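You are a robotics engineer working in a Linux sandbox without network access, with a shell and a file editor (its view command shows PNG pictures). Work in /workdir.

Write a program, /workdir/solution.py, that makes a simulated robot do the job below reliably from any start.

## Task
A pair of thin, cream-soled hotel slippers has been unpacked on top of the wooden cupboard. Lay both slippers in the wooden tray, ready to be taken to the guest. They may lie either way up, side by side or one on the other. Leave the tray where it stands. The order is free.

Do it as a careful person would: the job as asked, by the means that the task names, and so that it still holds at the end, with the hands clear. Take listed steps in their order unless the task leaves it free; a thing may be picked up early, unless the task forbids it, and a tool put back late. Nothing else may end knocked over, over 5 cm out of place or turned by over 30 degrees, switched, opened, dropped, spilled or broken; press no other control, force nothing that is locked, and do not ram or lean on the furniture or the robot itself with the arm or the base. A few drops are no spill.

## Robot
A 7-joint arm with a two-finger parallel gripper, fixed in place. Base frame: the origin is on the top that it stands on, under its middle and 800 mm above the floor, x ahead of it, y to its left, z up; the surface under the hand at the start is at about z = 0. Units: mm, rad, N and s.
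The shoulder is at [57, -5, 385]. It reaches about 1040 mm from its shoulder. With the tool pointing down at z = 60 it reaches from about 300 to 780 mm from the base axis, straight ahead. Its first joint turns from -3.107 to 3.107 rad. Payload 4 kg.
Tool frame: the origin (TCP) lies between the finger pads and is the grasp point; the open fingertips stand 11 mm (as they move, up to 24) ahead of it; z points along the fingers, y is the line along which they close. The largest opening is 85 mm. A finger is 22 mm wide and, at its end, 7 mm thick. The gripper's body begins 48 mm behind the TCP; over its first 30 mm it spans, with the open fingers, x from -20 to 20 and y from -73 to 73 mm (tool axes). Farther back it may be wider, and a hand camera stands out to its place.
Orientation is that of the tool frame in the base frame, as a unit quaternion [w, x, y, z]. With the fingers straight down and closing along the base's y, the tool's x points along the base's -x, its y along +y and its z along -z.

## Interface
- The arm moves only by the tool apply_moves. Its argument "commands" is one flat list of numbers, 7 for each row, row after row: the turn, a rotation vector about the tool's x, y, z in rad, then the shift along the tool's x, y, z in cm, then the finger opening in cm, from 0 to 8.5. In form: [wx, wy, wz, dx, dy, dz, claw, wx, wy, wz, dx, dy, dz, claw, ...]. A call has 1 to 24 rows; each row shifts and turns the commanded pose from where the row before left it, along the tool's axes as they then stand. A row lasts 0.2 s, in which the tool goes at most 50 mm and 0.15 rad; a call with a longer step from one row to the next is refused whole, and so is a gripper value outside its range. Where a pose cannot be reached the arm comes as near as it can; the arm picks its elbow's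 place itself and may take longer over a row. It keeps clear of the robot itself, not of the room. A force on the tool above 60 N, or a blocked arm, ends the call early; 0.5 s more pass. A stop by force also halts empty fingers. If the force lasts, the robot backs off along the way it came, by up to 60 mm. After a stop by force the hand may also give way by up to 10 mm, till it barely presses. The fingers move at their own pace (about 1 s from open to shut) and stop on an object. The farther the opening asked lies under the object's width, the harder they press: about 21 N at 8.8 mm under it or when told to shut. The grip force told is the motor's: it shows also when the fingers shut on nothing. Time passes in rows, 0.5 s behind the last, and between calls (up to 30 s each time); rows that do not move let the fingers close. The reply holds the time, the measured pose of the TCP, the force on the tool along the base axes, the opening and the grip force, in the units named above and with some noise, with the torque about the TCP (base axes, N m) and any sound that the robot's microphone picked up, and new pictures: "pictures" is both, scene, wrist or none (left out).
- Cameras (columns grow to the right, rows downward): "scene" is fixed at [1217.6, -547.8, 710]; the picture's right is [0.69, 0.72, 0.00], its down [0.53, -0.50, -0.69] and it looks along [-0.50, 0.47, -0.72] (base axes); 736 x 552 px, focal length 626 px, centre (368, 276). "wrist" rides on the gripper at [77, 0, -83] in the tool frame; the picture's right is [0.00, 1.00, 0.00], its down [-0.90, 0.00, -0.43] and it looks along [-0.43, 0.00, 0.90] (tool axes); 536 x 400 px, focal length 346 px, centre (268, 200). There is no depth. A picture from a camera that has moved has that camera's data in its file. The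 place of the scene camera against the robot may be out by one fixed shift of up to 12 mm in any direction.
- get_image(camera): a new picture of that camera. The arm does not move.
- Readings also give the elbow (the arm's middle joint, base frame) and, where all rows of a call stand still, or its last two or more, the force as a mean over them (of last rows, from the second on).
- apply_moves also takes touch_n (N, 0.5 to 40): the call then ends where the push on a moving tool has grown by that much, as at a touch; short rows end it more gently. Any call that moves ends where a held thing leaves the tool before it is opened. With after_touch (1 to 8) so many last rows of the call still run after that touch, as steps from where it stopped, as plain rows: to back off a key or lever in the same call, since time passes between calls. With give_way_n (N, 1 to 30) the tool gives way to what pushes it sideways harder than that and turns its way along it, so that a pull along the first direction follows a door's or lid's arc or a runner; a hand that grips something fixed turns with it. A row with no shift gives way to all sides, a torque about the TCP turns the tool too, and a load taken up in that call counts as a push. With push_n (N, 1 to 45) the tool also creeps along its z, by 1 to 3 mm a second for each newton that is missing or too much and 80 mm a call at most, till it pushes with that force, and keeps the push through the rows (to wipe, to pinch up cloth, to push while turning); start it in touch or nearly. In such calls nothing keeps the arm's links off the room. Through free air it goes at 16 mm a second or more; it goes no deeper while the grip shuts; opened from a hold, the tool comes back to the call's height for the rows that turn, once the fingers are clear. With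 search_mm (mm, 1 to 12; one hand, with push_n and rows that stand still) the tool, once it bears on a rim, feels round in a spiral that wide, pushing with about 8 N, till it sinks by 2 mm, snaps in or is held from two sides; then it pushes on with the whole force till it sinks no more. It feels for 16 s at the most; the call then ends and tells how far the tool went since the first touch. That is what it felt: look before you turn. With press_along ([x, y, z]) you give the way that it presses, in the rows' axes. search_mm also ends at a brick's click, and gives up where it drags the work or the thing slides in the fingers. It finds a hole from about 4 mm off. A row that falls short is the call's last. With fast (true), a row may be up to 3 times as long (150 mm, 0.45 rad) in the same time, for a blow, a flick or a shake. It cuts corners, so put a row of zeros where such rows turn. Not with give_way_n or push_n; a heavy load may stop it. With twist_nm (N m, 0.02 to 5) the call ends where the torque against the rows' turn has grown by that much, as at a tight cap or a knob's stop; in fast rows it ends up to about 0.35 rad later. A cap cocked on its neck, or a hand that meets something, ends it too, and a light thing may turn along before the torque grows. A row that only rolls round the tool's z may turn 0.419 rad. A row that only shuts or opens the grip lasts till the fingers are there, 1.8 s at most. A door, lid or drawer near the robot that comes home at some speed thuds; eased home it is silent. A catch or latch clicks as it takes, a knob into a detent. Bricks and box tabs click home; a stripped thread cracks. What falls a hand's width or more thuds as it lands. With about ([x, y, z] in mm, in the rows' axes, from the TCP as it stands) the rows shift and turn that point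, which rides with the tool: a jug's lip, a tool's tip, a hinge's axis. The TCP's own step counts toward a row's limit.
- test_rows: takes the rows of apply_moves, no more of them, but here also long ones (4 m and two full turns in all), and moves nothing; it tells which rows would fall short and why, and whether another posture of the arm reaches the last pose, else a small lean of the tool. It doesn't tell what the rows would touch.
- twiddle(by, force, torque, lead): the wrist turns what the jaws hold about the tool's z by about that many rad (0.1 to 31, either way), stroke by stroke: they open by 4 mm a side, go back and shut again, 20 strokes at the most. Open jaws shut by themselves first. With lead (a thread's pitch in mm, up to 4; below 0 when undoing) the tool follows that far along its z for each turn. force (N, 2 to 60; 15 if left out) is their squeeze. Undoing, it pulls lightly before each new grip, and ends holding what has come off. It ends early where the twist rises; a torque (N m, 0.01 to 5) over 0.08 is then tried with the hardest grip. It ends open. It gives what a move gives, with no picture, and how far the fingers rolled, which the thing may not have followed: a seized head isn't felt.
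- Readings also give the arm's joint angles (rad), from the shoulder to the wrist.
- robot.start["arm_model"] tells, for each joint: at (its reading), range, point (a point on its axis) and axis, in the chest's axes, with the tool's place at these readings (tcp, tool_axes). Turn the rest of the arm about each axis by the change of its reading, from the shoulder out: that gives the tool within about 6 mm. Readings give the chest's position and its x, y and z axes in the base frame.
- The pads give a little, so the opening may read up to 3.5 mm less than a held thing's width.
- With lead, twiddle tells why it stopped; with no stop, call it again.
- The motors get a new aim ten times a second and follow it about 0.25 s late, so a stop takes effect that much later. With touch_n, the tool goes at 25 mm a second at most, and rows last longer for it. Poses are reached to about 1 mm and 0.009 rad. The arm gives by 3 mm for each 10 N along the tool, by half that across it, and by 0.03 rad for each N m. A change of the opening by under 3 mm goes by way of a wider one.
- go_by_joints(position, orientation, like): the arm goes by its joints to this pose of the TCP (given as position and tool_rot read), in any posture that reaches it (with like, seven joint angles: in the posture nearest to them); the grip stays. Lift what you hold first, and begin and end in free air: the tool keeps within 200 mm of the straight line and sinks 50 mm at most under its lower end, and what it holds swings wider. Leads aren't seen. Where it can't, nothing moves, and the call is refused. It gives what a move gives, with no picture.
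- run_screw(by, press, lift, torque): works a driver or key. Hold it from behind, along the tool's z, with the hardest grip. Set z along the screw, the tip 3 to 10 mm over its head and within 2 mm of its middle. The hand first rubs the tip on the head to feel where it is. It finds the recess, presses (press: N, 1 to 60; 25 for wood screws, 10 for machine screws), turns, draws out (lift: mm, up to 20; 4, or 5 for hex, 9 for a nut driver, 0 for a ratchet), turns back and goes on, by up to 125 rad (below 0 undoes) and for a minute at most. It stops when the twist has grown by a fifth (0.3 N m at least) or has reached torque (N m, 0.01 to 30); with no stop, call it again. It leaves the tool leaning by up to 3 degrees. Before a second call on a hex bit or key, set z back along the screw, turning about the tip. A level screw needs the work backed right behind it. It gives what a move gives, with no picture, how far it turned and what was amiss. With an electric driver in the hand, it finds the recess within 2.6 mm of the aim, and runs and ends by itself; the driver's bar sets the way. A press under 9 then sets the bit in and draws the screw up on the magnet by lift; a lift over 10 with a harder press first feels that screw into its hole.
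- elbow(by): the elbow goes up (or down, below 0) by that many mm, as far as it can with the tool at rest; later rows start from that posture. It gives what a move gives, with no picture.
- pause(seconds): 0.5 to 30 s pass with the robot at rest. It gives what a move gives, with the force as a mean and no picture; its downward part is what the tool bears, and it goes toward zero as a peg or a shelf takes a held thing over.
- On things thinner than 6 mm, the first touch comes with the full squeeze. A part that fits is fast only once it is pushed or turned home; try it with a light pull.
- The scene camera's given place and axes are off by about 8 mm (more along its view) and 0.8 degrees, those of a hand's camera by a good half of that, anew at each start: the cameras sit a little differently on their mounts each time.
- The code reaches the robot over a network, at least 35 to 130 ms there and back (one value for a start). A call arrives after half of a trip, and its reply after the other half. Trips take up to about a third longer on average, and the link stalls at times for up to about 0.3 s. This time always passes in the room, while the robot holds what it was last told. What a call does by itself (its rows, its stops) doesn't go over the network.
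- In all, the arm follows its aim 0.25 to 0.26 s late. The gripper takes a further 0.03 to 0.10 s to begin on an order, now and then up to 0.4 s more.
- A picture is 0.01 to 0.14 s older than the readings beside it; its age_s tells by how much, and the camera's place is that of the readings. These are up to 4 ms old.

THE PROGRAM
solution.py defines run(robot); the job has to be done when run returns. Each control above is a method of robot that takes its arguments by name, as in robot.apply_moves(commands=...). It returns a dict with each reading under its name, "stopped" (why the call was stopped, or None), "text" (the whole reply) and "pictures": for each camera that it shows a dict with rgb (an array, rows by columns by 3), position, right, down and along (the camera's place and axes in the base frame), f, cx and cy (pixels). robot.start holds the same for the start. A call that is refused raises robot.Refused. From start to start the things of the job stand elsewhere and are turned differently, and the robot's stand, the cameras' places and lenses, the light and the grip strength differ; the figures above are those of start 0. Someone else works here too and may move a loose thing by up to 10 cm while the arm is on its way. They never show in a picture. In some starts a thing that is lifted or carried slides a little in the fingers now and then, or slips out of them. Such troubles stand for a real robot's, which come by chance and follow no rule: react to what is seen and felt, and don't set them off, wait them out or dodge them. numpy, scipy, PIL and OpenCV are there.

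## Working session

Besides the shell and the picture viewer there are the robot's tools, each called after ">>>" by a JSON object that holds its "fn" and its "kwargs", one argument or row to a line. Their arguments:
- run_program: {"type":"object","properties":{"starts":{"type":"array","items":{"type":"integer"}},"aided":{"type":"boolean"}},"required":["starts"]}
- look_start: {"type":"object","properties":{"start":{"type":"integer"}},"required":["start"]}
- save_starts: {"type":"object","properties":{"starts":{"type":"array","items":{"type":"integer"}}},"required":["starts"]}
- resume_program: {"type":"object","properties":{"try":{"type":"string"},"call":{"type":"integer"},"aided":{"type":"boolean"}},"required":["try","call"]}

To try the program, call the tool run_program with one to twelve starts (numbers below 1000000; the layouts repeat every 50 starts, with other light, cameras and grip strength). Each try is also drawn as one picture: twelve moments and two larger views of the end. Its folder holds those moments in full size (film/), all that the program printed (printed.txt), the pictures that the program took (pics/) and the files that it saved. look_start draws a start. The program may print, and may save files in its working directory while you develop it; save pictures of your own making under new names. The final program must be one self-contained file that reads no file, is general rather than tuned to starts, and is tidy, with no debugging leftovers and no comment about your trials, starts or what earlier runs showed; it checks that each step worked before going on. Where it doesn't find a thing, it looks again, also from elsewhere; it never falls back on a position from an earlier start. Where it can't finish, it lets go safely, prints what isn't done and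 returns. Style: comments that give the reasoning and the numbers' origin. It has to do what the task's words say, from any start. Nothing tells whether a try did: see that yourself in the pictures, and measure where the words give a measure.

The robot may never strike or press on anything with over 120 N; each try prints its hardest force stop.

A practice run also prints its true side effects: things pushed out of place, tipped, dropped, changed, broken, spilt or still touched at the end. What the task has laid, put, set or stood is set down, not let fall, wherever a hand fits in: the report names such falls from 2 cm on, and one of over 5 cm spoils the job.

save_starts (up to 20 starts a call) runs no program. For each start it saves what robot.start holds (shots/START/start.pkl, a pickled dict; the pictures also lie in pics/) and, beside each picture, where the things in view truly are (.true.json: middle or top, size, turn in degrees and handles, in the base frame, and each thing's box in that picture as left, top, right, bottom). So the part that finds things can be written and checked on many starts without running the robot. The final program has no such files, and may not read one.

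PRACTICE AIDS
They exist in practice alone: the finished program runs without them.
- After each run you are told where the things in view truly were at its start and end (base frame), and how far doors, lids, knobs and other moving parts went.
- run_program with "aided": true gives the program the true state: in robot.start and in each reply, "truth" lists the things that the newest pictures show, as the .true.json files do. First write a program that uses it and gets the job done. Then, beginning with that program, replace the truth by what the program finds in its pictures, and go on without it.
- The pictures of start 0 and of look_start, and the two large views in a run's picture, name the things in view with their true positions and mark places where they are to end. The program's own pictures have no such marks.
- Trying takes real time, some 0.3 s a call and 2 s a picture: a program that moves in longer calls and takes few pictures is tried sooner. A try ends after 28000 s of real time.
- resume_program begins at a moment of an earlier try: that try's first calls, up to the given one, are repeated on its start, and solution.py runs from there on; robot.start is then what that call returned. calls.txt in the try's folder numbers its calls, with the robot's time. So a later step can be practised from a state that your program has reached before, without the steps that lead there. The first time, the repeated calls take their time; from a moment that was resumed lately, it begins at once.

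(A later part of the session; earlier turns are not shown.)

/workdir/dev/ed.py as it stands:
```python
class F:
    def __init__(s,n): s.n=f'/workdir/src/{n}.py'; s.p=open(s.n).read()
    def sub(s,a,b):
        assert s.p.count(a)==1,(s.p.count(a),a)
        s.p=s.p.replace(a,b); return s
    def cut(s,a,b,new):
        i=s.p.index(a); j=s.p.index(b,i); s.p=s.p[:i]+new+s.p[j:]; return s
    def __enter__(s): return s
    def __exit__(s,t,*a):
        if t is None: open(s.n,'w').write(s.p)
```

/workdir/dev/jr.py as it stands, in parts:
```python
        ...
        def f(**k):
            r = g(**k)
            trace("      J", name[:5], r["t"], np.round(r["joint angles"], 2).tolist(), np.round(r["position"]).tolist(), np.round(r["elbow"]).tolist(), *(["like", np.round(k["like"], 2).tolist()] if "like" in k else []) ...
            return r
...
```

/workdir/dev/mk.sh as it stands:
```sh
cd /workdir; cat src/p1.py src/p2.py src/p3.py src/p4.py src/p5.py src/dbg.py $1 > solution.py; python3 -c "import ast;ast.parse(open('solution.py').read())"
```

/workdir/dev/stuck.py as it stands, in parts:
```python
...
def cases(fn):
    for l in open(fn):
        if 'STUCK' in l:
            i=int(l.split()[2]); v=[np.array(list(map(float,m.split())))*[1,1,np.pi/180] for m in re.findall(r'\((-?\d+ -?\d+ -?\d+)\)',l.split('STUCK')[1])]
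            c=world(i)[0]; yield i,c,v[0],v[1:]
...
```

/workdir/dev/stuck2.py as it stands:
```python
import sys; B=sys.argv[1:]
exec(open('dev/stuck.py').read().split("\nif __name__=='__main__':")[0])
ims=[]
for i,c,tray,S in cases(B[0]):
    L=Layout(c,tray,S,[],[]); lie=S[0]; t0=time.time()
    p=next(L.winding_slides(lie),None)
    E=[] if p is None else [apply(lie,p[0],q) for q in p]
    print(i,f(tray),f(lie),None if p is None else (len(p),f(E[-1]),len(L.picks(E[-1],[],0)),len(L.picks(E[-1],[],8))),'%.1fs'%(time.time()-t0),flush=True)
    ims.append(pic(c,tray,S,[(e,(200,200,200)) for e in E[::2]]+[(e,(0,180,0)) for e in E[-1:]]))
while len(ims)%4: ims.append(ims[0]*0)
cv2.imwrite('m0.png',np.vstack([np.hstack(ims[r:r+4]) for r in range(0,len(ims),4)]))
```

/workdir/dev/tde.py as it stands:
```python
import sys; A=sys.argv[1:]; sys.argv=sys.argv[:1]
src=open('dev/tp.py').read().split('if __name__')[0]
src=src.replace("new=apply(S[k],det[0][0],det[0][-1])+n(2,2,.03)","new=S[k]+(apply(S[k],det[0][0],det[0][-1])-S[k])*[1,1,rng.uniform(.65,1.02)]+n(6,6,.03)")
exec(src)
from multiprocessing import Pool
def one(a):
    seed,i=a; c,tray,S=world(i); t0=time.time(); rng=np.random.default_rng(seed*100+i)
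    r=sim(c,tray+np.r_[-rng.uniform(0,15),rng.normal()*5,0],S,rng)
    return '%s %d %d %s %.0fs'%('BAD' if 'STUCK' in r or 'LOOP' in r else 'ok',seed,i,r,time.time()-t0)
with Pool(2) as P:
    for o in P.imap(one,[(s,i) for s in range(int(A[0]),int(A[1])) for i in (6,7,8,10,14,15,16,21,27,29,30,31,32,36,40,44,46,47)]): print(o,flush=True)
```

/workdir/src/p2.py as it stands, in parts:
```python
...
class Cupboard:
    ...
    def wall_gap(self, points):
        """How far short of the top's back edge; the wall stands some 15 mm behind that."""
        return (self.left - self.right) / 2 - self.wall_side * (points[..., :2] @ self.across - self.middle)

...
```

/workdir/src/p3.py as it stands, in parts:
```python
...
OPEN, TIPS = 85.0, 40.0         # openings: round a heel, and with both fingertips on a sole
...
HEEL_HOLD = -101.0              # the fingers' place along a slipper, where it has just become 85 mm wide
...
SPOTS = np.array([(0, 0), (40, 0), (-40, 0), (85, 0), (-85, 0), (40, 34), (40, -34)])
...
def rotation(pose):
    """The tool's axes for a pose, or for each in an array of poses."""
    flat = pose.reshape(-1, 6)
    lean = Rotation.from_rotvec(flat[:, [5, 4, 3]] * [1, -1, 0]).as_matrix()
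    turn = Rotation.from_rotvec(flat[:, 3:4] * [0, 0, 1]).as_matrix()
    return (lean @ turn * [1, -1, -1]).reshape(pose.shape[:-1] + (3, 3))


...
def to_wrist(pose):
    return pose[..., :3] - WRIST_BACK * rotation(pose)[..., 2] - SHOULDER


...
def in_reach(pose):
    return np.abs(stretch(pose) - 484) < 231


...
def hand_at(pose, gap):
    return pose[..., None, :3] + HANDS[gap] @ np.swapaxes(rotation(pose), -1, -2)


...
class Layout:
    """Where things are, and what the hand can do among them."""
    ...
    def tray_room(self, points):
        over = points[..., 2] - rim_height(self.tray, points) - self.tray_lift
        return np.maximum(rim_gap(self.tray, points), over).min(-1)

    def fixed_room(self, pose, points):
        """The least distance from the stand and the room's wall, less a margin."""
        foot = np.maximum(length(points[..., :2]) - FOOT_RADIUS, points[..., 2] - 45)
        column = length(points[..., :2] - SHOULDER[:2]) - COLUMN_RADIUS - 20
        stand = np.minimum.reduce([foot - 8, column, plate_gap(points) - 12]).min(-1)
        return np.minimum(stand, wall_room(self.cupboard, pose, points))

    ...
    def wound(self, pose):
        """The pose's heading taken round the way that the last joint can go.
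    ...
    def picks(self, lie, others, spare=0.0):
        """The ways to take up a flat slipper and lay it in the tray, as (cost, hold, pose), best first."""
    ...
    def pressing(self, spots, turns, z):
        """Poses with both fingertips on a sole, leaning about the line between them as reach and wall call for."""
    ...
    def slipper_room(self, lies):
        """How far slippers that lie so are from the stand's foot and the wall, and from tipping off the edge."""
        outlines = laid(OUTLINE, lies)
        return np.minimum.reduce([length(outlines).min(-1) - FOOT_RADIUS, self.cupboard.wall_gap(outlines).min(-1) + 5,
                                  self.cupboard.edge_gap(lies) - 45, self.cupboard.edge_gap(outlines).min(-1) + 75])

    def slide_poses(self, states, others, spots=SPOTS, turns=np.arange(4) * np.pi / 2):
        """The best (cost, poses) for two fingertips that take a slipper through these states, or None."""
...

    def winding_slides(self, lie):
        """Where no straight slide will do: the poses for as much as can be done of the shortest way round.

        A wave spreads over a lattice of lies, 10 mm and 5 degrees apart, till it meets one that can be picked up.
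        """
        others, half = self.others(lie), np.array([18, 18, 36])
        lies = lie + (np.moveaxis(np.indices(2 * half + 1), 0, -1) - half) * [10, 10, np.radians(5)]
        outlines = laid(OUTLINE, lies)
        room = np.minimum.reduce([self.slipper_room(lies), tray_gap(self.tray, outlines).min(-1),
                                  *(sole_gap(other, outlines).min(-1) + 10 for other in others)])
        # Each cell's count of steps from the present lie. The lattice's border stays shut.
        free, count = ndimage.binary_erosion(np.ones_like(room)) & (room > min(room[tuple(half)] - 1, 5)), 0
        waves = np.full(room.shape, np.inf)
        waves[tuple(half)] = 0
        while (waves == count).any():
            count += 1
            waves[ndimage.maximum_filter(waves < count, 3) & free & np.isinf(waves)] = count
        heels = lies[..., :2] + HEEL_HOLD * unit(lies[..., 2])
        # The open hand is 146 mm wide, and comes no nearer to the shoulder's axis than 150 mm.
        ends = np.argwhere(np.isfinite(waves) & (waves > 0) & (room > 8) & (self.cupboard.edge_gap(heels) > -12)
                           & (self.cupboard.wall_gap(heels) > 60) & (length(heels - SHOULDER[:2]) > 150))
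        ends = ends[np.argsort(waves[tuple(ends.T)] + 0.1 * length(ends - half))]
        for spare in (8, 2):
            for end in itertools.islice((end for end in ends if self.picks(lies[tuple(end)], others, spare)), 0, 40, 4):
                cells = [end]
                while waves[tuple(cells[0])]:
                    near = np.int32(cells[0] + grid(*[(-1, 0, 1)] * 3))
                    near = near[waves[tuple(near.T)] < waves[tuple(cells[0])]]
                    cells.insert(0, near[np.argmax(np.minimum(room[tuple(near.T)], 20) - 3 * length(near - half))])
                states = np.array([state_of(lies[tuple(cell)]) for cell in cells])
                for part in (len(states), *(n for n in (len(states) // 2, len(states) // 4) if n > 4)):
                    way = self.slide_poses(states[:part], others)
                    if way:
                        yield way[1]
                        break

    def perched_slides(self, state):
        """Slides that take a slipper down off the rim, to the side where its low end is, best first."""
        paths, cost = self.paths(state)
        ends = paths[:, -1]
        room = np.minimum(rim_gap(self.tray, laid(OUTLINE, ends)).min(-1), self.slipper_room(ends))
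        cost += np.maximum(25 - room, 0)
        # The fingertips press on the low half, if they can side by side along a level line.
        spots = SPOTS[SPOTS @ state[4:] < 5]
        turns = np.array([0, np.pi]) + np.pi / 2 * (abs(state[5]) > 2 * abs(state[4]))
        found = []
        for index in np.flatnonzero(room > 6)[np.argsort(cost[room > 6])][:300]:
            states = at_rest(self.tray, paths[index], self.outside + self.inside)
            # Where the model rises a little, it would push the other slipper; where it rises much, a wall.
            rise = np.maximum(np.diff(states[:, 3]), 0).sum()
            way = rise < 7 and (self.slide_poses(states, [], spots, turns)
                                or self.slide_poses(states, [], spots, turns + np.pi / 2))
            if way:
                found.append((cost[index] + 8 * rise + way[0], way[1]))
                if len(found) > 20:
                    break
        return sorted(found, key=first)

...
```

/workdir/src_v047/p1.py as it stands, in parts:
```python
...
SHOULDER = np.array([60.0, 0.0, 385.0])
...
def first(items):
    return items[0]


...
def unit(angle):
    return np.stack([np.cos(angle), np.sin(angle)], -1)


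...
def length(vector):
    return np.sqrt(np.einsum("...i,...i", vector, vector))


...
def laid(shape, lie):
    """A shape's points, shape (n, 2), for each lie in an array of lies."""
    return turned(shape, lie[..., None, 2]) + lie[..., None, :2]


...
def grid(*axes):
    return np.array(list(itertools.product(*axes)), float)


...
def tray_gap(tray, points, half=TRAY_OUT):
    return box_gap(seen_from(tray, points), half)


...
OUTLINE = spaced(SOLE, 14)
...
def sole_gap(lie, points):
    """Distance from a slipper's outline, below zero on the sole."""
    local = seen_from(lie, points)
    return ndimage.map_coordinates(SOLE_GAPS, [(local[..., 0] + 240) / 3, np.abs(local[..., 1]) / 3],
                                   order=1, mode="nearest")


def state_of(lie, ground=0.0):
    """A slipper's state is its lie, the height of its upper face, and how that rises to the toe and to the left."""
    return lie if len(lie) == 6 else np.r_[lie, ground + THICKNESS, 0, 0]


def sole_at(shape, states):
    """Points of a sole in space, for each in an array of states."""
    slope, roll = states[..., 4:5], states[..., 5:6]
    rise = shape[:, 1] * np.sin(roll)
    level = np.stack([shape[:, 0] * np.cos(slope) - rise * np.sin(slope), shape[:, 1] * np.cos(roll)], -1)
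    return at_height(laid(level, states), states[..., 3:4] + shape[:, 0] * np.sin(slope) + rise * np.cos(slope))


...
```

View /workdir/m0.png

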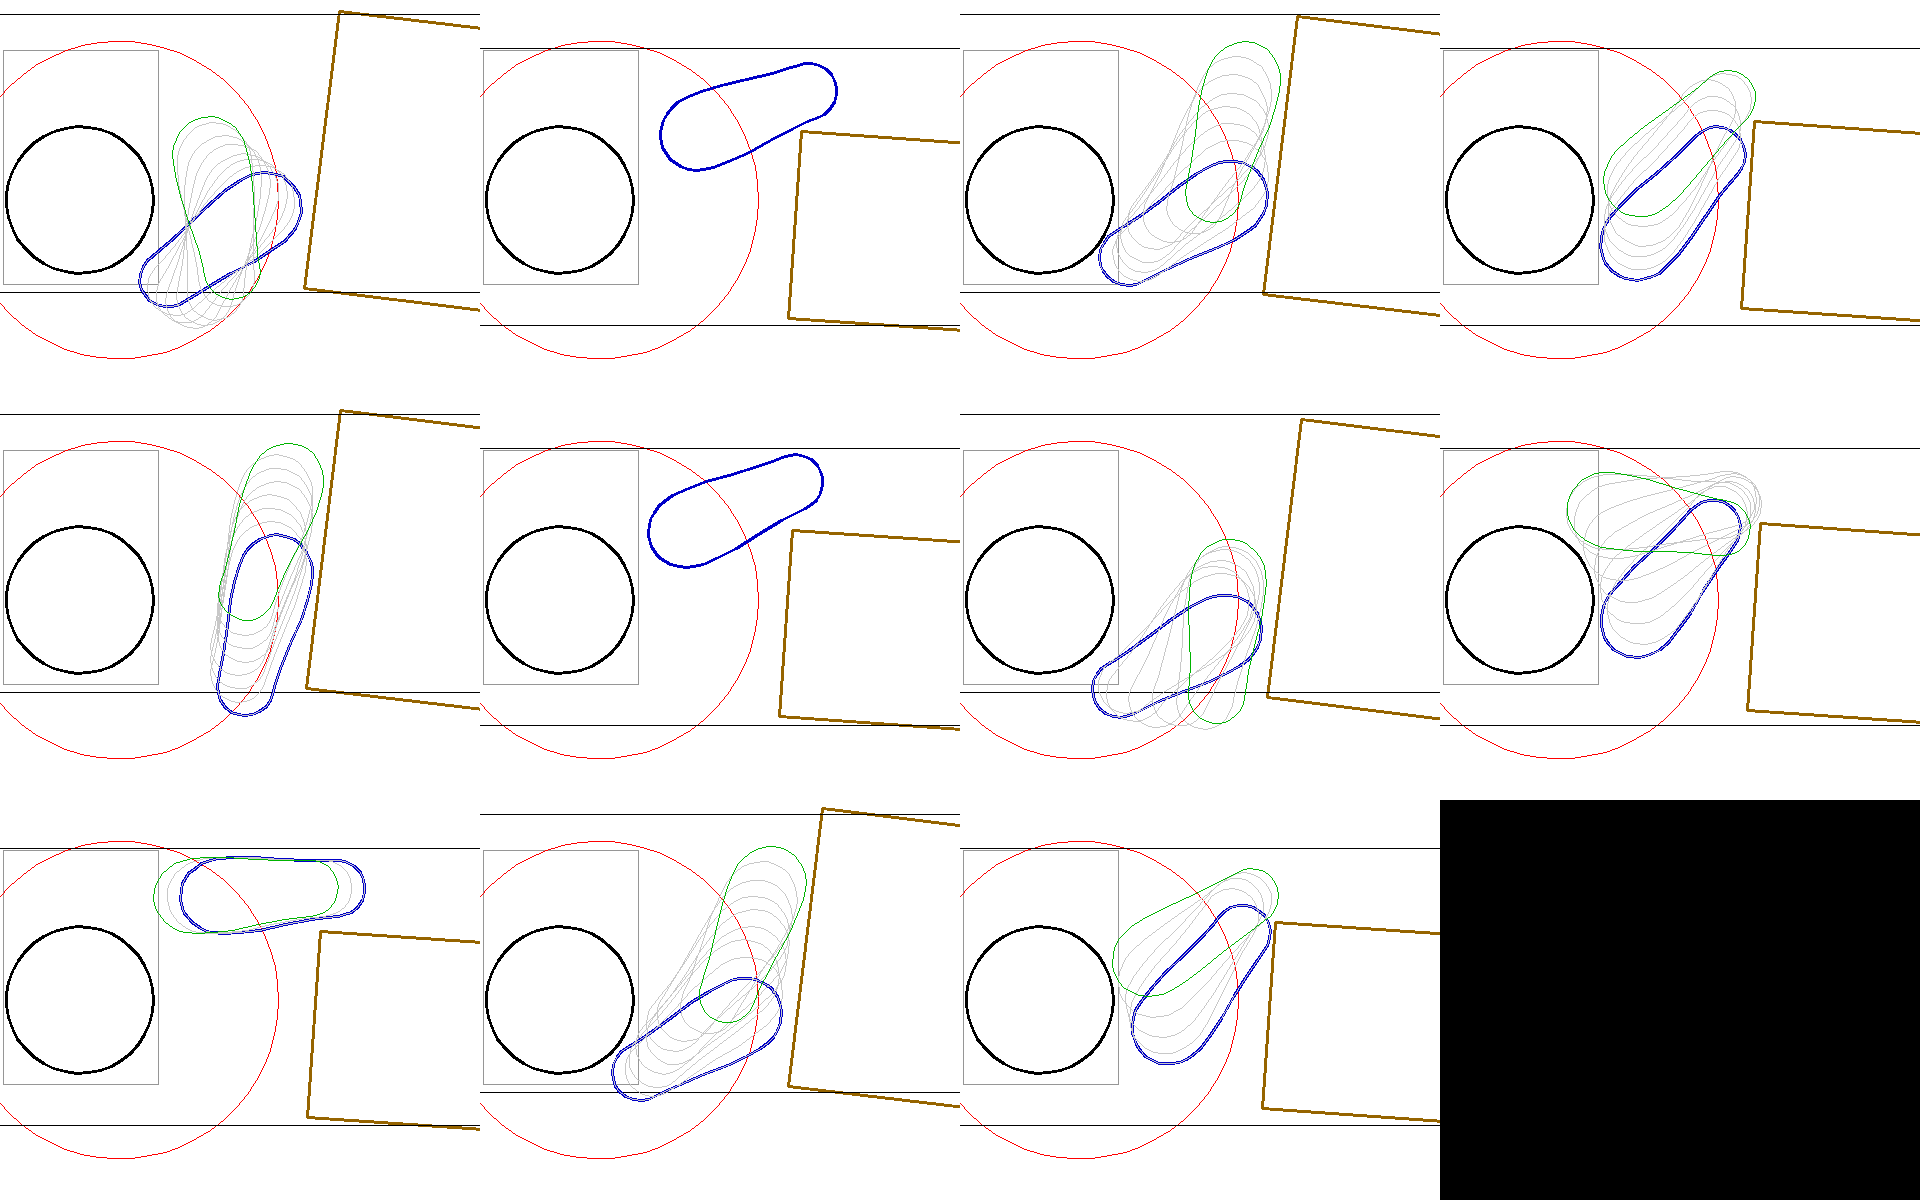

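```bash
cd /workdir && cat > dev/stuck3.py <<'E'
import sys; B=sys.argv[1:]
exec(open('dev/stuck.py').read().split("\nif __name__=='__main__':")[0])
for n,(i,c,tray,S) in enumerate(cases(B[0])):
    if str(n) not in B[1:]: continue
    L=Layout(c,tray,S,[],[]); lie=S[0]; seen=[]
    L.slide_poses=lambda st,o: seen.append(st)
    list(L.winding_slides(lie)); print(f(lie),len(seen),[f(s[-1])+str(len(s)) for s in seen[:12]])
    self=L
    for states in seen[:1]:
      for spot,turn in itertools.product(SPOTS,np.arange(4)*np.pi/2):
        if spot[1] and abs(np.cos(turn))>.5: continue
        way=sole_at(spot[None],states)[:,0]; poses=self.pressing(way[:,:2],states[:,2]+turn,way[:,2:])
        m=poses[len(poses)//2]; poses[:,3]+=self.wound(m)[3]-m[3]; pts=hand_at(poses,TIPS)
        print(spot,int(np.degrees(turn)),'reach',''.join(str(int(x)) for x in in_reach(poses)),'wound %.1f'%np.abs(self.wound(poses)[:,3]-poses[:,3]).max(),'lean',np.degrees(length(poses[:,4:])).round()[::3],'tray',self.tray_room(pts).round()[::3],'fixed',self.fixed_room(poses,pts).round()[::3])
E
OMP_NUM_THREADS=1 python3 dev/stuck3.py tde.txt 1 5
```

```text
(283 129 -159) 19 ['(213 129 171)8', '(213 119 166)9', '(213 129 160)9', '(203 109 166)9', '(213 129 155)10', '(243 159 -179)5', '(223 139 171)7', '(213 129 171)8', '(213 129 166)8', '(203 119 176)9', '(203 119 171)9', '(203 139 166)9']
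[0 0] 0 reach 11000011 wound 0.0 lean [ 0.  0. 20.] tray [37. 61. 57.] fixed [ -7. -46.  13.]
[0 0] 90 reach 11000000 wound 0.0 lean [5. 0. 0.] tray [31. 62. 81.] fixed [ 25. -46. -66.]
[0 0] 180 reach 11000011 wound 0.0 lean [ 0.  0. 20.] tray [37. 53. 23.] fixed [ -7. -46.  13.]
[0 0] 270 reach 11000000 wound 0.0 lean [5. 0. 0.] tray [33. 62. 81.] fixed [  2. -46. -66.]
[40  0] 0 reach 00000011 wound 0.0 lean [ 0.  0. 30.] tray [56. 92. 64.] fixed [-22. -77.  12.]
[40  0] 90 reach 00000000 wound 6.3 lean [0. 0. 0.] tray [ 56.  92. 120.] fixed [ -22.  -77. -114.]
[40  0] 180 reach 00000011 wound 0.0 lean [ 0.  0. 30.] tray [52. 65. 37.] fixed [-22. -77.  12.]
[40  0] 270 reach 00000000 wound 0.0 lean [0. 0. 0.] tray [ 56.  92. 120.] fixed [ -22.  -77. -114.]
[-40   0] 0 reach 11111111 wound 0.0 lean [ 0.  0. 10.] tray [14. 38. 47.] fixed [  2. -24.  10.]
[-40   0] 90 reach 11111100 wound 0.0 lean [ 5. 10.  0.] tray [32. 27. 42.] fixed [ 24.  21. -28.]
[-40   0] 180 reach 11111111 wound 0.0 lean [ 0.  0. 10.] tray [14. 38. 36.] fixed [  2. -24.  10.]
[-40   0] 270 reach 11111100 wound 0.0 lean [ 5. 10.  0.] tray [33. 37. 42.] fixed [-13. -19. -28.]
[85  0] 0 reach 00000000 wound 0.0 lean [0. 0. 0.] tray [ 95. 133. 169.] fixed [ -51. -128. -174.]
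[85  0] 90 reach 00000000 wound 6.3 lean [0. 0. 0.] tray [ 88. 129. 165.] fixed [ -51. -128. -174.]
[85  0] 180 reach 00000000 wound 0.0 lean [0. 0. 0.] tray [ 62.  99. 128.] fixed [ -51. -128. -174.]
[85  0] 270 reach 00000000 wound 0.0 lean [0. 0. 0.] tray [ 93. 131. 165.] fixed [ -51. -128. -174.]
[-85   0] 0 reach 11111111 wound 0.0 lean [0. 0. 5.] tray [ 9. 16. 31.] fixed [-2. -8. 19.]
[-85   0] 90 reach 11111111 wound 0.0 lean [5. 5. 5.] tray [33. 36. 16.] fixed [ 8.  4. 30.]
[-85   0] 180 reach 11111111 wound 0.0 lean [0. 0. 5.] tray [ 9. 17. 31.] fixed [-9. -8. 19.]
[-85   0] 270 reach 11111111 wound 0.0 lean [5. 5. 5.] tray [33. 43. 16.] fixed [-29. -36.  -3.]
[40 34] 90 reach 11000000 wound 0.0 lean [25.  0.  0.] tray [ 26.  77. 119.] fixed [ 75. -41. -95.]
[40 34] 270 reach 11000000 wound 0.0 lean [25.  0.  0.] tray [ 27.  77. 119.] fixed [ 75. -41. -95.]
[ 40 -34] 90 reach 00000000 wound 6.3 lean [0. 0. 0.] tray [ 73. 102. 129.] fixed [ -61. -101. -122.]
[ 40 -34] 270 reach 00000000 wound 0.0 lean [0. 0. 0.] tray [ 83. 114. 129.] fixed [ -61. -101. -122.]
(264 137 -156) 7 ['(194 127 169)8', '(204 127 174)7', '(194 127 169)8', '(204 117 163)9', '(194 127 163)9', '(194 137 158)10', '(224 157 -176)5']
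[0 0] 0 reach 00000111 wound 0.0 lean [ 0.  0. 20.] tray [41. 63. 63.] fixed [-28. -61.   9.]
[0 0] 90 reach 10000000 wound 6.3 lean [25.  0.  0.] tray [12. 63. 86.] fixed [ 63. -61. -85.]
[0 0] 180 reach 00000111 wound 0.0 lean [ 0.  0. 20.] tray [41. 52. 25.] fixed [-28. -61.   9.]
[0 0] 270 reach 10000000 wound 0.0 lean [25.  0.  0.] tray [23. 63. 86.] fixed [ 29. -61. -85.]
[40  0] 0 reach 00000011 wound 0.0 lean [ 0.  0. 30.] tray [63. 97. 70.] fixed [-46. -99.   9.]
[40  0] 90 reach 00000000 wound 6.3 lean [0. 0. 0.] tray [ 60.  94. 126.] fixed [ -46.  -99. -138.]
[40  0] 180 reach 00000011 wound 0.0 lean [ 0.  0. 30.] tray [53. 66. 41.] fixed [-46. -99.   9.]
[40  0] 270 reach 00000000 wound 0.0 lean [0. 0. 0.] tray [ 64.  96. 126.] fixed [ -46.  -99. -138.]
[-40   0] 0 reach 11111111 wound 0.0 lean [ 0.  0. 15.] tray [17. 46. 41.] fixed [-17. -34.  19.]
[-40   0] 90 reach 11111000 wound 0.0 lean [5. 0. 0.] tray [34. 43. 46.] fixed [ 12. -34. -41.]
[-40   0] 180 reach 11111111 wound 0.0 lean [ 0.  0. 15.] tray [17. 46. 26.] fixed [-17. -34.  19.]
[-40   0] 270 reach 11111000 wound 0.0 lean [5. 0. 0.] tray [42. 43. 46.] fixed [-22. -34. -41.]
[85  0] 0 reach 00000000 wound 0.0 lean [0. 0. 0.] tray [ 99. 139. 175.] fixed [ -81. -157. -197.]
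[85  0] 90 reach 00000000 wound 6.3 lean [0. 0. 0.] tray [ 89. 137. 171.] fixed [ -81. -157. -197.]
[85  0] 180 reach 00000000 wound 0.0 lean [0. 0. 0.] tray [ 70. 103. 133.] fixed [ -81. -157. -197.]
[85  0] 270 reach 00000000 wound 0.0 lean [0. 0. 0.] tray [ 98. 137. 171.] fixed [ -81. -157. -197.]
[-85   0] 0 reach 11111111 wound 0.0 lean [0. 0. 5.] tray [17. 16. 37.] fixed [-13. -13.  16.]
[-85   0] 90 reach 11111110 wound 0.0 lean [5. 5. 0.] tray [39. 34. 16.] fixed [-4. 10. -3.]
[-85   0] 180 reach 11111111 wound 0.0 lean [0. 0. 5.] tray [16. 16. 37.] fixed [-24. -13.  16.]
[-85   0] 270 reach 11111110 wound 0.0 lean [5. 5. 0.] tray [41. 36. 16.] fixed [-40. -31.  -6.]
[40 34] 90 reach 10000000 wound 6.3 lean [30.  0.  0.] tray [ 21.  84. 126.] fixed [  63.  -66. -128.]
[40 34] 270 reach 10000000 wound 0.0 lean [30.  0.  0.] tray [ 28.  84. 126.] fixed [  63.  -66. -128.]
[ 40 -34] 90 reach 00000000 wound 6.3 lean [0. 0. 0.] tray [ 76. 102. 132.] fixed [ -84. -118. -139.]
[ 40 -34] 270 reach 00000000 wound 0.0 lean [0. 0. 0.] tray [ 90. 116. 132.] fixed [ -84. -118. -139.]
```

```bash
cd /workdir && cd dev && python3 - <<'E'
from ed import F
with F('p3') as f:
    f.cut("    def winding_slides(self, lie):","    def perched_slides(self, state):",'''    def winding_slides(self, lie):
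        """Where no straight slide will do: the poses for as much as can be done of a winding one, shortest first.

        A wave spreads over a lattice of lies, 10 mm and 5 degrees apart, till it meets one that can be picked up.
        """
        others, half = self.others(lie), np.array([18, 18, 36])
        lies = lie + (np.moveaxis(np.indices(2 * half + 1), 0, -1) - half) * [10, 10, np.radians(5)]
        outlines, heels = laid(OUTLINE, lies), lies[..., :2] + HEEL_HOLD * unit(lies[..., 2])
        room = np.minimum.reduce([self.slipper_room(lies), tray_gap(self.tray, outlines).min(-1),
                                  *(sole_gap(other, outlines).min(-1) + 10 for other in others)])
        # Each cell's count of steps from the present lie. The lattice's border stays shut.
        free, count = ndimage.binary_erosion(np.ones_like(room)) & (room > min(room[tuple(half)] - 1, 5)), 0
        waves = np.full(room.shape, np.inf)
        waves[tuple(half)] = 0
        while (waves == count).any():
            count += 1
            waves[ndimage.maximum_filter(waves < count, 3) & free & np.isinf(waves)] = count
        # The hand is 146 mm wide, so the way keeps the heel off the room's wall as well as the slipper off things.
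        ease = np.minimum(room, 20) + np.minimum(self.cupboard.wall_gap(heels), 90)
        ends = np.argwhere(np.isfinite(waves) & (waves > 0) & (room > 8) & (self.cupboard.wall_gap(heels) > 60))
        ends = ends[np.argsort(waves[tuple(ends.T)] + 0.1 * length(ends - half))]
        for spare in (8, 2):
            for end in itertools.islice((end for end in ends if self.picks(lies[tuple(end)], others, spare)), 0, 40, 4):
                cells = [end]
                while waves[tuple(cells[0])]:
                    near = np.int32(cells[0] + grid(*[(-1, 0, 1)] * 3))
                    near = near[waves[tuple(near.T)] < waves[tuple(cells[0])]]
                    cells.insert(0, near[np.argmax(ease[tuple(near.T)] - 3 * length(near - half))])
                states = np.array([state_of(lies[tuple(cell)]) for cell in cells])
                ways = (self.slide_poses(states[:count], others) for count in range(len(cells), min(len(cells) - 1, 3), -2))
                yield from itertools.islice((way[1] for way in ways if way), 1)

''')
E
cd .. && OMP_NUM_THREADS=1 python3 dev/stuck2.py tde.txt
```

```text
8 (502 58 -97) (210 -62 36) (22, '(210 68 140)', 0, 0) 6.8s
36 (562 -52 176) (283 129 -159) (8, '(212 129 171)', 2, 2) 2.3s
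8 (500 50 -97) (215 -38 29) (15, '(285 102 75)', 2, 2) 3.7s
36 (551 -37 176) (231 -4 -132) (17, '(211 125 -172)', 0, 0) 5.6s
8 (504 59 -97) (273 -38 75) (15, '(283 101 70)', 2, 2) 5.9s
36 (549 -50 176) (264 137 -156) None 14.9s
8 (506 45 -97) (205 -87 29) (12, '(274 -47 83)', 2, 0) 8.0s
36 (560 -40 176) (228 33 -129) (15, '(207 122 171)', 2, 2) 6.6s
36 (560 -51 176) (289 161 -176) (4, '(259 151 179)', 0, 0) 3.2s
8 (507 62 -97) (205 -62 29) (17, '(285 98 68)', 2, 2) 5.3s
36 (553 -38 176) (244 24 -128) (14, '(214 124 -173)', 0, 0) 5.8s
```

```bash
cd /workdir && sed -i 's/for i in (6,7,8,10,14,15,16,21,27,29,30,31,32,36,40,44,46,47)\]/for i in (list(map(int,A[2:])) or (6,7,8,10,14,15,16,21,27,29,30,31,32,36,40,44,46,47))]/' dev/tde.py && cp tde.txt tde0.txt; OMP_NUM_THREADS=1 OPENBLAS_NUM_THREADS=1 timeout 570 python3 dev/tde.py 1 15 8 36 > tde.txt 2>&1; cut -c1-3 tde.txt | sort | uniq -c; cut -c1-330 tde.txt
```

```text
      2 BAD
     26 ok 
ok 1 8 pull1 x3; pull1 x1; pick -8/H tip0; pull0 x3; pull0 x2; slide (207 -63 36)>(215 40 121); slide (215 40 121)>(188 153 158); pick 0/H tip0;  33s
ok 1 36 pull0 x3; pull0 x3; pull0 x1; pull1 x3; slide (198 -123 5)>(264 -94 76); pick 0/H tip0; pull0 x3; slide (286 126 -157)>(209 135 175); slide (209 135 175)>(218 117 167); pick 0/H tip0;  38s
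ok 2 8 pull1 x3; pull1 x1; pick -8/H tip0; pull0 x3; pull0 x1; slide (217 -40 29)>(301 103 72); pick -22/T tip0;  18s
ok 2 36 pull0 x3; pull0 x3; pull0 x2; slide (188 -100 19)>(216 -70 108); pick 0/H tip0; pull0 x3; pull0 x3; pull0 x3; slide (230 -1 -132)>(202 133 -174); slide (202 133 -174)>(195 125 166); pick 0/H tip0;  32s
ok 3 8 pull1 x3; pull1 x1; pick 0/H tip0; pull0 x3; pull0 x2; slide (212 -74 26)>(274 -41 74); slide (274 -41 74)>(282 91 75); pick -28/T tip0;  27s
BAD 3 36 pull0 x3; pull0 x3; pull0 x2; slide (170 -123 17)>(236 -88 91); pick 0/H tip0; pull0 x3; pull0 x3; pull0 x1; pull0 x1; STUCK tray (549 -50 176)(264 137 -156)u-22 42s
ok 4 8 pull1 x3; pull1 x1; pick 0/H tip0; pull0 x3; pull0 x2; slide (210 -84 29)>(290 -42 73); pull0 x1; pull0 x1; slide (255 -44 75)>(280 102 72); pick -28/T tip0;  31s
ok 4 36 pull0 x3; pull0 x3; pull0 x1; slide (201 -88 28)>(242 -90 94); pick 0/H tip0; pull0 x3; pull0 x3; pull0 x1; pull0 x1; slide (228 33 -129)>(212 123 -166); slide (212 123 -166)>(217 129 171); pull0 x1; pick 0/H tip0;  52s
ok 5 8 pull1 x3; pull1 x1; pull1 x1; pick 0/H tip0; pull0 x3; pull0 x2; slide (213 -55 34)>(274 97 62); slide (274 97 62)>(215 112 155); slide (215 112 155)>(204 146 156); pick 0/H tip0;  37s
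ok 5 36 pull0 x3; pull0 x3; slide (213 -116 28)>(250 -81 89); pick 0/H tip0; pull0 x3; pull0 x3; pull0 x2; slide (287 160 -176)>(224 146 173); slide (224 146 173)>(211 130 166); pick 0/H tip0;  35s
ok 6 8 pull1 x3; pull1 x1; pick 0/H tip0; pull0 x3; pull0 x2; slide (206 -67 29)>(288 92 59); pick -28/T tip0;  30s
ok 6 36 pull0 x3; pull0 x3; pull0 x1; pull1 x3; pull1 x3; pull1 x3; slide (208 126 177)>(206 138 169); pick 0/H tip0; slide (191 -102 26)>(212 -95 97); pick 0/H tip0;  42s
ok 7 8 pull1 x3; pull1 x1; pick 0/H tip0; pull0 x3; pull0 x1; slide (218 -54 29)>(244 -55 96); slide (244 -55 96)>(264 -41 98); pick 0/H tip0;  27s
ok 7 36 pull0 x3; pull0 x3; pull0 x2; slide (188 -105 19)>(221 -74 103); pick 0/H tip0; pull0 x3; pull0 x3; pull0 x1; slide (243 22 -129)>(210 123 -170); slide (210 123 -170)>(184 130 167); pick 0/H tip0;  40s
ok 8 8 pull1 x3; pull1 x1; pick -8/H tip0; pull0 x3; pull0 x2; slide (215 -55 28)>(271 -23 69); slide (271 -23 69)>(227 124 144); slide (227 124 144)>(206 137 161); pick 0/H tip0;  23s
ok 8 36 pull0 x3; pull0 x3; pull1 x3; slide (205 -102 19)>(270 -62 63); pull0 x2; slide (272 -113 81)>(265 -93 75); pick 0/H tip0; pull0 x3; pull0 x3; slide (203 102 146)>(203 122 162); pick 0/H tip0;  29s
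ok 9 8 pull1 x3; pull1 x1; pick 0/H tip0; pull0 x3; pull0 x2; slide (217 -55 29)>(280 92 69); pick -28/H tip0;  15s
ok 9 36 pull0 x3; pull0 x3; pull0 x1; slide (204 -101 21)>(212 -93 107); pick 0/H tip0; pull0 x3; pull0 x3; slide (274 103 -151)>(208 137 178); slide (208 137 178)>(206 136 162); pick 0/H tip0;  25s
ok 10 8 pull0 x3; pull0 x1; pull1 x3; pick 0/H tip0; slide (218 -56 27)>(273 -30 80); slide (273 -30 80)>(206 121 164); pick 0/H tip0;  18s
ok 10 36 pull0 x3; pull0 x3; pull0 x1; slide (193 -106 19)>(228 -62 82); slide (228 -62 82)>(219 -82 98); pick 0/H tip0; pull0 x3; pull0 x3; pull0 x1; slide (259 11 -115)>(219 130 -170); slide (219 130 -170)>(217 132 162); pick 0/H tip0;  35s
ok 11 8 pull1 x3; pull1 x1; pick 0/H tip0; pull0 x3; pull0 x2; slide (203 -62 29)>(288 89 62); pick -28/T tip0;  15s
ok 11 36 pull0 x3; pull0 x3; pull0 x1; slide (189 -116 12)>(220 -92 74); slide (220 -92 74)>(231 -91 95); pick 0/H tip0; pull0 x3; pull0 x3; pull0 x3; pull0 x1; pick 0/H tip0;  23s
ok 12 8 pull0 x3; pull0 x1; pull1 x3; pull1 x1; pick 0/H tip0; slide (215 -65 31)>(283 -29 84); pick 0/H tip0;  17s
BAD 12 36 pull0 x3; pull0 x3; pull0 x1; slide (193 -108 15)>(220 -81 103); pick 0/H tip0; pull0 x3; pull0 x3; pull0 x2; STUCK tray (554 -50 176)(266 136 -158)u-23 32s
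ok 13 8 pull1 x3; pull1 x2; pick 0/H tip0; pull0 x3; pull0 x2; slide (217 -60 38)>(294 96 63); pull0 x2; slide (256 111 64)>(196 140 140); slide (196 140 140)>(190 154 154); pick 0/H tip0;  24s
ok 13 36 pull0 x3; pull0 x3; pull0 x2; slide (185 -124 15)>(215 -95 97); pick 0/H tip0; pull0 x3; pull0 x3; pull0 x2; pull0 x1; slide (196 85 147)>(201 132 159); pick 0/H tip0;  19s
ok 14 8 pull0 x3; pull0 x1; pull1 x3; pull1 x1; pick 0/H tip0; slide (222 -63 25)>(221 -42 100); slide (221 -42 100)>(240 -33 102); slide (240 -33 102)>(303 93 80); slide (303 93 80)>(288 89 76); pick -28/T tip0;  26s
ok 14 36 pull0 x3; pull0 x3; pull0 x1; slide (195 -113 19)>(234 -74 96); pick 0/H tip0; pull0 x3; pull0 x3; pull0 x1; slide (254 8 -116)>(199 128 -165); slide (199 128 -165)>(216 147 174); slide (216 147 174)>(208 129 168); pick 0/H tip0;  29s
```

```bash
cd /workdir && cd dev && python3 - <<'E'
from ed import F
with F('p3') as f:
    f.sub('''        usable &= self.cupboard.wall_gap(SHOULDER + to_wrist(tried)) > 80
''','''        usable &= self.cupboard.wall_gap(SHOULDER + to_wrist(tried)) > 80
        # The hand's body, 70 mm up from the TCP, juts out by 58 mm on the side away from the camera.
        usable &= self.cupboard.wall_gap(tried[..., :3] - 70 * rotation(tried)[..., 2]) > 69
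''')
E
cd .. && cat tde0.txt tde.txt | grep BAD > tdb.txt; OMP_NUM_THREADS=1 python3 dev/stuck2.py tdb.txt;  OMP_NUM_THREADS=1 python3 dev/stuck3.py tdb.txt 5 | grep -E "^\(|^\[-85"
```

```text
8 (502 58 -97) (210 -62 36) (22, '(210 68 140)', 0, 0) 4.9s
36 (562 -52 176) (283 129 -159) (8, '(212 129 171)', 2, 2) 2.1s
8 (500 50 -97) (215 -38 29) (15, '(285 102 75)', 2, 2) 3.3s
36 (551 -37 176) (231 -4 -132) (17, '(211 125 -172)', 0, 0) 4.9s
8 (504 59 -97) (273 -38 75) (15, '(283 101 70)', 2, 2) 4.7s
36 (549 -50 176) (264 137 -156) None 11.2s
8 (506 45 -97) (205 -87 29) (12, '(274 -47 83)', 2, 0) 5.0s
36 (560 -40 176) (228 33 -129) (15, '(207 122 171)', 2, 2) 4.9s
36 (560 -51 176) (289 161 -176) (9, '(219 141 163)', 2, 2) 2.0s
8 (507 62 -97) (205 -62 29) (17, '(285 98 68)', 2, 2) 3.8s
36 (553 -38 176) (244 24 -128) (14, '(214 124 -173)', 0, 0) 5.7s
36 (549 -50 176) (264 137 -156) None 12.0s
36 (554 -50 176) (266 136 -158) (6, '(215 146 176)', 0, 0) 2.1s
(264 137 -156) 18 ['(194 127 169)8', '(214 137 179)6', '(234 137 -171)4', '(204 127 174)7', '(224 137 -176)5', '(194 127 169)8', '(214 137 179)6', '(234 137 -171)4', '(204 117 163)9', '(204 137 174)7', '(224 137 -176)5', '(184 127 169)9']
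[-85   0] 0 reach 11111111 wound 0.0 lean [0. 0. 5.] tray [17. 12. 37.] fixed [-13.  -5.  16.]
[-85   0] 90 reach 11111110 wound 0.0 lean [10.  5.  0.] tray [29. 32. 16.] fixed [ 4. 20. -3.]
[-85   0] 180 reach 11111111 wound 0.0 lean [0. 0. 5.] tray [17. 12. 37.] fixed [-24.  -5.  16.]
[-85   0] 270 reach 11111110 wound 0.0 lean [10.  5.  0.] tray [36. 33. 16.] fixed [-32. -21.  -6.]
```

```bash
cd /workdir && cd dev && python3 - <<'E'
from ed import F
with F('p3') as f:
    f.sub('''juts out by 58 mm on the side away from the camera.''','''juts out by up to 63 mm on the side away from the camera.''')
    f.sub('''rotation(tried)[..., 2]) > 69''','''rotation(tried)[..., 2]) > 75''')
E
cd .. && OMP_NUM_THREADS=1 python3 dev/stuck2.py tdb.txt; (OMP_NUM_THREADS=1 OPENBLAS_NUM_THREADS=1 python3 dev/tde.py 21 29 > tde.txt 2>&1; cut -c1-3 tde.txt | sort | uniq -c; grep BAD tde.txt)
```

```text
8 (502 58 -97) (210 -62 36) (22, '(210 68 140)', 0, 0) 5.3s
36 (562 -52 176) (283 129 -159) (8, '(212 129 171)', 2, 2) 2.1s
8 (500 50 -97) (215 -38 29) (15, '(285 102 75)', 2, 2) 3.4s
36 (551 -37 176) (231 -4 -132) (17, '(211 125 -172)', 0, 0) 5.0s
8 (504 59 -97) (273 -38 75) (15, '(283 101 70)', 2, 2) 4.3s
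36 (549 -50 176) (264 137 -156) (6, '(214 137 179)', 0, 0) 2.5s
8 (506 45 -97) (205 -87 29) (12, '(274 -47 83)', 2, 0) 5.1s
36 (560 -40 176) (228 33 -129) (15, '(207 122 171)', 2, 2) 4.8s
36 (560 -51 176) (289 161 -176) (9, '(219 141 163)', 2, 2) 2.0s
8 (507 62 -97) (205 -62 29) (17, '(285 98 68)', 2, 2) 3.7s
36 (553 -38 176) (244 24 -128) (14, '(214 124 -173)', 0, 0) 5.1s
36 (549 -50 176) (264 137 -156) (6, '(214 137 179)', 0, 0) 2.9s
36 (554 -50 176) (266 136 -158) (6, '(216 146 176)', 0, 0) 2.0s
Still running in the background as job /tmp/bash_jobs.1000/48859b9e8965 (pid 14607).
```

```bash
tail -n +14 /tmp/bash_jobs.1000/48859b9e8965/stdout; cd /workdir; grep -A3 "def winding" src/p3.py | head -3; awk '{print NF}' tde.txt | sort -n | tail -3
```

```text
      1 BAD
    143 ok 
BAD 28 36 pull0 x3; pull0 x3; pull0 x1; pull0 x1; slide (195 -91 30)>(224 -95 77); slide (224 -95 77)>(221 -91 105); pick 0/H tip0; pull0 x3; pull0 x3; pull0 x1; slide (274 106 -147)>(227 127 -167); STUCK tray (556 -46 176)(221 126 -167)u-14 68s
    def winding_slides(self, lie):
        """Where no straight slide will do: the poses for as much as can be done of a winding one, shortest first.

46
46
52
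```

```bash
cd /workdir && grep BAD tde.txt > tdb2.txt; OMP_NUM_THREADS=1 python3 dev/stuck2.py tdb2.txt;  OMP_NUM_THREADS=1 python3 dev/stuck3.py tdb2.txt 0 | grep -E "^\(|^\[-"
(OMP_NUM_THREADS=1 OPENBLAS_NUM_THREADS=1 timeout 500 python3 dev/tq.py move 7 120 > tqm.txt 2>&1; cut -c1-3 tqm.txt | sort | uniq -c; grep BAD tqm.txt)
```

```text
36 (556 -46 176) (221 126 -167) None 21.5s
(221 126 -167) 17 ['(201 116 173)5', '(201 126 163)7', '(201 136 173)5', '(211 126 173)5', '(211 126 168)6', '(201 136 178)4', '(201 136 168)6', '(201 136 178)4', '(211 126 163)7', '(201 136 173)5', '(211 146 163)7', '(201 136 173)5']
[-40   0] 0 reach 01111 wound 0.0 lean [ 0. 10.] tray [56. 46.] fixed [-29.  12.]
[-40   0] 90 reach 00000 wound 0.0 lean [0. 0.] tray [41. 44.] fixed [-29. -27.]
[-40   0] 180 reach 01111 wound 0.0 lean [ 0. 10.] tray [52. 36.] fixed [-29.  12.]
[-40   0] 270 reach 00000 wound 0.0 lean [0. 0.] tray [41. 44.] fixed [-29. -27.]
[-85   0] 0 reach 11111 wound 0.0 lean [0. 0.] tray [25. 39.] fixed [-8.  6.]
[-85   0] 90 reach 11110 wound 0.0 lean [5. 0.] tray [31. 14.] fixed [20.  6.]
[-85   0] 180 reach 11111 wound 0.0 lean [0. 0.] tray [25. 39.] fixed [-8.  6.]
[-85   0] 270 reach 11110 wound 0.0 lean [5. 0.] tray [31. 14.] fixed [-16.  -1.]
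      3 BAD
     71 ok 
      1 ski
BAD 26 L40 w1 pull0 x3; slide (268 2 21)>(291 -34 81); pick 0/T tip0; STUCK tray (614 125 6)(111 163 135)u-116
BAD 46 L40 w1 pull0 x3; slide (271 7 22)>(306 20 94); pick 0/T tip0; STUCK tray (614 125 6)(101 131 122)u-106
BAD 52 L34 w2 STUCK tray (952 -94 -89)(348 -71 10)u-110 (367 69 -175)u-101
```

```bash
cd /workdir && cd dev && python3 - <<'E'
from ed import F
with F('p3') as f:
    f.sub("for count in range(len(cells), min(len(cells) - 1, 3), -2))","for count in range(len(cells), min(len(cells) - 1, 3), -1))")
E
cd .. && OMP_NUM_THREADS=1 python3 dev/stuck2.py tdb2.txt; cat > dev/wind.py <<'E'

Layout.slides = lambda *a, **k: []
E
sh dev/mk.sh dev/wind.py; cat dev/sum.sh
```

```text
36 (556 -46 176) (221 126 -167) (4, '(211 125 178)', 0, 0) 2.8s
# usage: sh dev/sum.sh RUNPREFIX
for d in /workdir/runs/$1_*; do f=$d/trace.txt; printf "%s" "$(basename $d)"; grep -E "^pick_and|^slide|^pull|perched|toe |gap |SETBACK|ELBOW|SOUND|still held|out of reach" $f | awk '/perched/{printf " ~"} /^pick_and/{printf " P"} /^slide/{printf " S"} /^pull/{printf " U"} /  gap /{printf "(%d)",$3} /  toe /{printf " %s",$2} /SETBACK/{printf " [%s]",substr($0,9,44)} /ELBOW/{printf " E%s",$2} /SOUND/{printf " SOUND"} /still held/{printf " HELD"} /out of reach/{printf " OOR"}'; echo; done
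```

>>> {"fn": "run_program", "kwargs": {
  "starts": [8,36,47,16,15,29,40,46],
  "aided": true
}}

```text
start 8: the program ran to its end; ended at 325 s after 181 calls; force stops 0; side effects: none; picture: runs/060_start8/film.png
truly, at the start (base frame, mm): grey-edged slipper middle [307.0, -44.0, 6.0]; tea tray top [515.0, 58.0, 14.0], turned -97.0 degrees; grey-edged slipper middle [284.0, 114.0, 6.0]; wooden tray middle [516.0, 58.0, 36.0], turned -97.0 degrees
truly, at the end (base frame, mm): grey-edged slipper middle [537.0, 66.0, 19.0]; tea tray top [512.0, 60.0, 9.0], turned -96.0 degrees; grey-edged slipper middle [480.0, 120.0, 15.0]; wooden tray middle [512.0, 60.0, 31.0], turned -96.0 degrees
truly, parts that move: top amenity cupboard drawer slides from 0 (shut) to 308 (open) mm: 0 at the start, 0 to 0 on the way, 0 at the end; left amenity cupboard door turns from 0 (shut) to 108 (open) degrees: 0 at the start, 0 to 0 on the way, 0 at the end
Both slippers lie in the tray.

start 36: the program ran to its end; ended at 442 s after 256 calls; force stops 0; side effects: none; picture: runs/060_start36/film.png
truly, at the start (base frame, mm): grey-edged slipper middle [339.0, -91.0, 6.0]; tea tray top [564.0, -45.0, 14.0], turned 177.0 degrees; grey-edged slipper middle [352.0, 65.0, 6.0]; wooden tray middle [564.0, -45.0, 36.0], turned 177.0 degrees
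truly, at the end (base frame, mm): grey-edged slipper middle [557.0, -86.0, 22.0]; tea tray top [554.0, -58.0, 9.0], turned -178.0 degrees; grey-edged slipper middle [507.0, -41.0, 15.0]; wooden tray middle [554.0, -58.0, 31.0], turned -178.0 degrees
truly, parts that move: top amenity cupboard drawer slides from 0 (shut) to 308 (open) mm: 0 at the start, 0 to 0 on the way, 0 at the end; middle amenity cupboard drawer slides from 0 (shut) to 308 (open) mm: 0 at the start, 0 to 0 on the way, 0 at the end; left amenity cupboard door turns from 0 (shut) to 108 (open) degrees: 0 at the start, 0 to 0 on the way, 0 at the end
Both slippers lie in the tray.

start 47: the program ran to its end; ended at 280 s after 163 calls; force stops 0; side effects: none; picture: runs/060_start47/film.png
truly, at the start (base frame, mm): grey-edged slipper middle [269.0, -33.0, 6.0]; tea tray top [553.0, 53.0, 12.0], turned 136.0 degrees; grey-edged slipper middle [181.0, 108.0, 6.0]
truly, at the end (base frame, mm): grey-edged slipper middle [574.0, 27.0, 23.0]; tea tray top [553.0, 51.0, 9.0], turned 136.0 degrees; grey-edged slipper middle [498.0, 71.0, 15.0]; wooden tray middle [553.0, 51.0, 31.0], turned 136.0 degrees
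truly, parts that move: top amenity cupboard drawer slides from 0 (shut) to 308 (open) mm: 0 at the start, 0 to 0 on the way, 0 at the end; middle amenity cupboard drawer slides from 0 (shut) to 308 (open) mm: 0 at the start, 0 to 0 on the way, 0 at the end; left amenity cupboard door turns from 0 (shut) to 108 (open) degrees: 0 at the start, 0 to 0 on the way, 0 at the end
Both slippers lie in the tray.

start 16: the program ran to its end; ended at 329 s after 188 calls; force stops 0; side effects: none; picture: runs/060_start16/film.png
truly, at the start (base frame, mm): grey-edged slipper middle [391.0, -82.0, 6.0]; tea tray top [608.0, 46.0, 14.0], turned -139.0 degrees; grey-edged slipper middle [264.0, 70.0, 6.0]; wooden tray middle [608.0, 47.0, 36.0], turned -139.0 degrees
truly, at the end (base frame, mm): grey-edged slipper middle [653.0, 42.0, 18.0]; tea tray top [602.0, 34.0, 9.0], turned -142.0 degrees; grey-edged slipper middle [539.0, 26.0, 15.0]; wooden tray middle [602.0, 34.0, 31.0], turned -142.0 degrees
truly, parts that move: top amenity cupboard drawer slides from 0 (shut) to 308 (open) mm: 0 at the start, 0 to 0 on the way, 0 at the end; left amenity cupboard door turns from 0 (shut) to 108 (open) degrees: 0 at the start, 0 to 0 on the way, 0 at the end; middle amenity cupboard drawer slides from 0 (shut) to 308 (open) mm: 0 at the start, 0 to 0 on the way, 0 at the end
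Both slippers lie in the tray.

start 15: the program ran to its end; ended at 258 s after 147 calls; force stops 0; side effects: none; picture: runs/060_start15/film.png
truly, at the start (base frame, mm): grey-edged slipper middle [310.0, -30.0, 6.0]; tea tray top [630.0, -18.0, 13.0], turned 161.0 degrees; grey-edged slipper middle [290.0, 122.0, 6.0]; wooden tray middle [631.0, -18.0, 35.0], turned 161.0 degrees
truly, at the end (base frame, mm): grey-edged slipper middle [675.0, 1.0, 23.0]; tea tray top [624.0, -18.0, 9.0], turned 162.0 degrees; grey-edged slipper middle [586.0, 0.0, 15.0]; wooden tray middle [624.0, -18.0, 31.0], turned 162.0 degrees
truly, parts that move: top amenity cupboard drawer slides from 0 (shut) to 308 (open) mm: 0 at the start, 0 to 0 on the way, 0 at the end; left amenity cupboard door turns from 0 (shut) to 108 (open) degrees: 0 at the start, 0 to 0 on the way, 0 at the end; middle amenity cupboard drawer slides from 0 (shut) to 308 (open) mm: 0 at the start, 0 to 0 on the way, 0 at the end
Both slippers lie in the tray.

start 29: the program ran to its end; ended at 217 s after 125 calls; force stops 0; side effects: none; picture: runs/060_start29/film.png
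truly, at the start (base frame, mm): grey-edged slipper middle [340.0, -5.0, 6.0]; tea tray top [642.0, -7.0, 13.0], turned 168.0 degrees; grey-edged slipper middle [280.0, 113.0, 6.0]; wooden tray middle [643.0, -7.0, 35.0], turned 168.0 degrees
truly, at the end (base frame, mm): grey-edged slipper middle [682.0, -14.0, 22.0]; tea tray top [637.0, -6.0, 9.0], turned 169.0 degrees; grey-edged slipper middle [591.0, 21.0, 15.0]; wooden tray middle [637.0, -6.0, 31.0], turned 169.0 degrees
truly, parts that move: top amenity cupboard drawer slides from 0 (shut) to 308 (open) mm: 0 at the start, 0 to 0 on the way, 0 at the end; middle amenity cupboard drawer slides from 0 (shut) to 308 (open) mm: 0 at the start, 0 to 0 on the way, 0 at the end
Both slippers lie in the tray.

start 40: the program ran to its end; ended at 283 s after 160 calls; force stops 0; side effects: none; picture: runs/060_start40/film.png
truly, at the start (base frame, mm): grey-edged slipper middle [334.0, 32.0, 6.0]; tea tray top [614.0, 125.0, 13.0], turned 7.0 degrees; grey-edged slipper middle [160.0, 103.0, 8.0]; wooden tray middle [615.0, 125.0, 35.0], turned 7.0 degrees
truly, at the end (base frame, mm): grey-edged slipper middle [614.0, 131.0, 15.0]; tea tray top [613.0, 131.0, 9.0], turned 7.0 degrees; grey-edged slipper middle [581.0, 142.0, 23.0]; wooden tray middle [613.0, 131.0, 31.0], turned 7.0 degrees
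truly, parts that move: left amenity cupboard door turns from 0 (shut) to 108 (open) degrees: 0 at the start, 0 to 0 on the way, 0 at the end
Trying again: the slipper is not where it was.
Both slippers lie in the tray.

start 46: the program ran to its end; ended at 237 s after 132 calls; force stops 0; side effects: none; picture: runs/060_start46/film.png
truly, at the start (base frame, mm): grey-edged slipper middle [369.0, -30.0, 6.0]; tea tray top [629.0, 43.0, 13.0], turned 124.0 degrees; grey-edged slipper middle [302.0, 126.0, 6.0]; wooden tray middle [629.0, 43.0, 35.0], turned 124.0 degrees
truly, at the end (base frame, mm): grey-edged slipper middle [628.0, 55.0, 15.0]; tea tray top [623.0, 46.0, 9.0], turned 123.0 degrees; grey-edged slipper middle [602.0, 36.0, 23.0]; wooden tray middle [623.0, 46.0, 31.0], turned 123.0 degrees
truly, parts that move: top amenity cupboard drawer slides from 0 (shut) to 308 (open) mm: 0 at the start, 0 to 0 on the way, 0 at the end
Both slippers lie in the tray.
```

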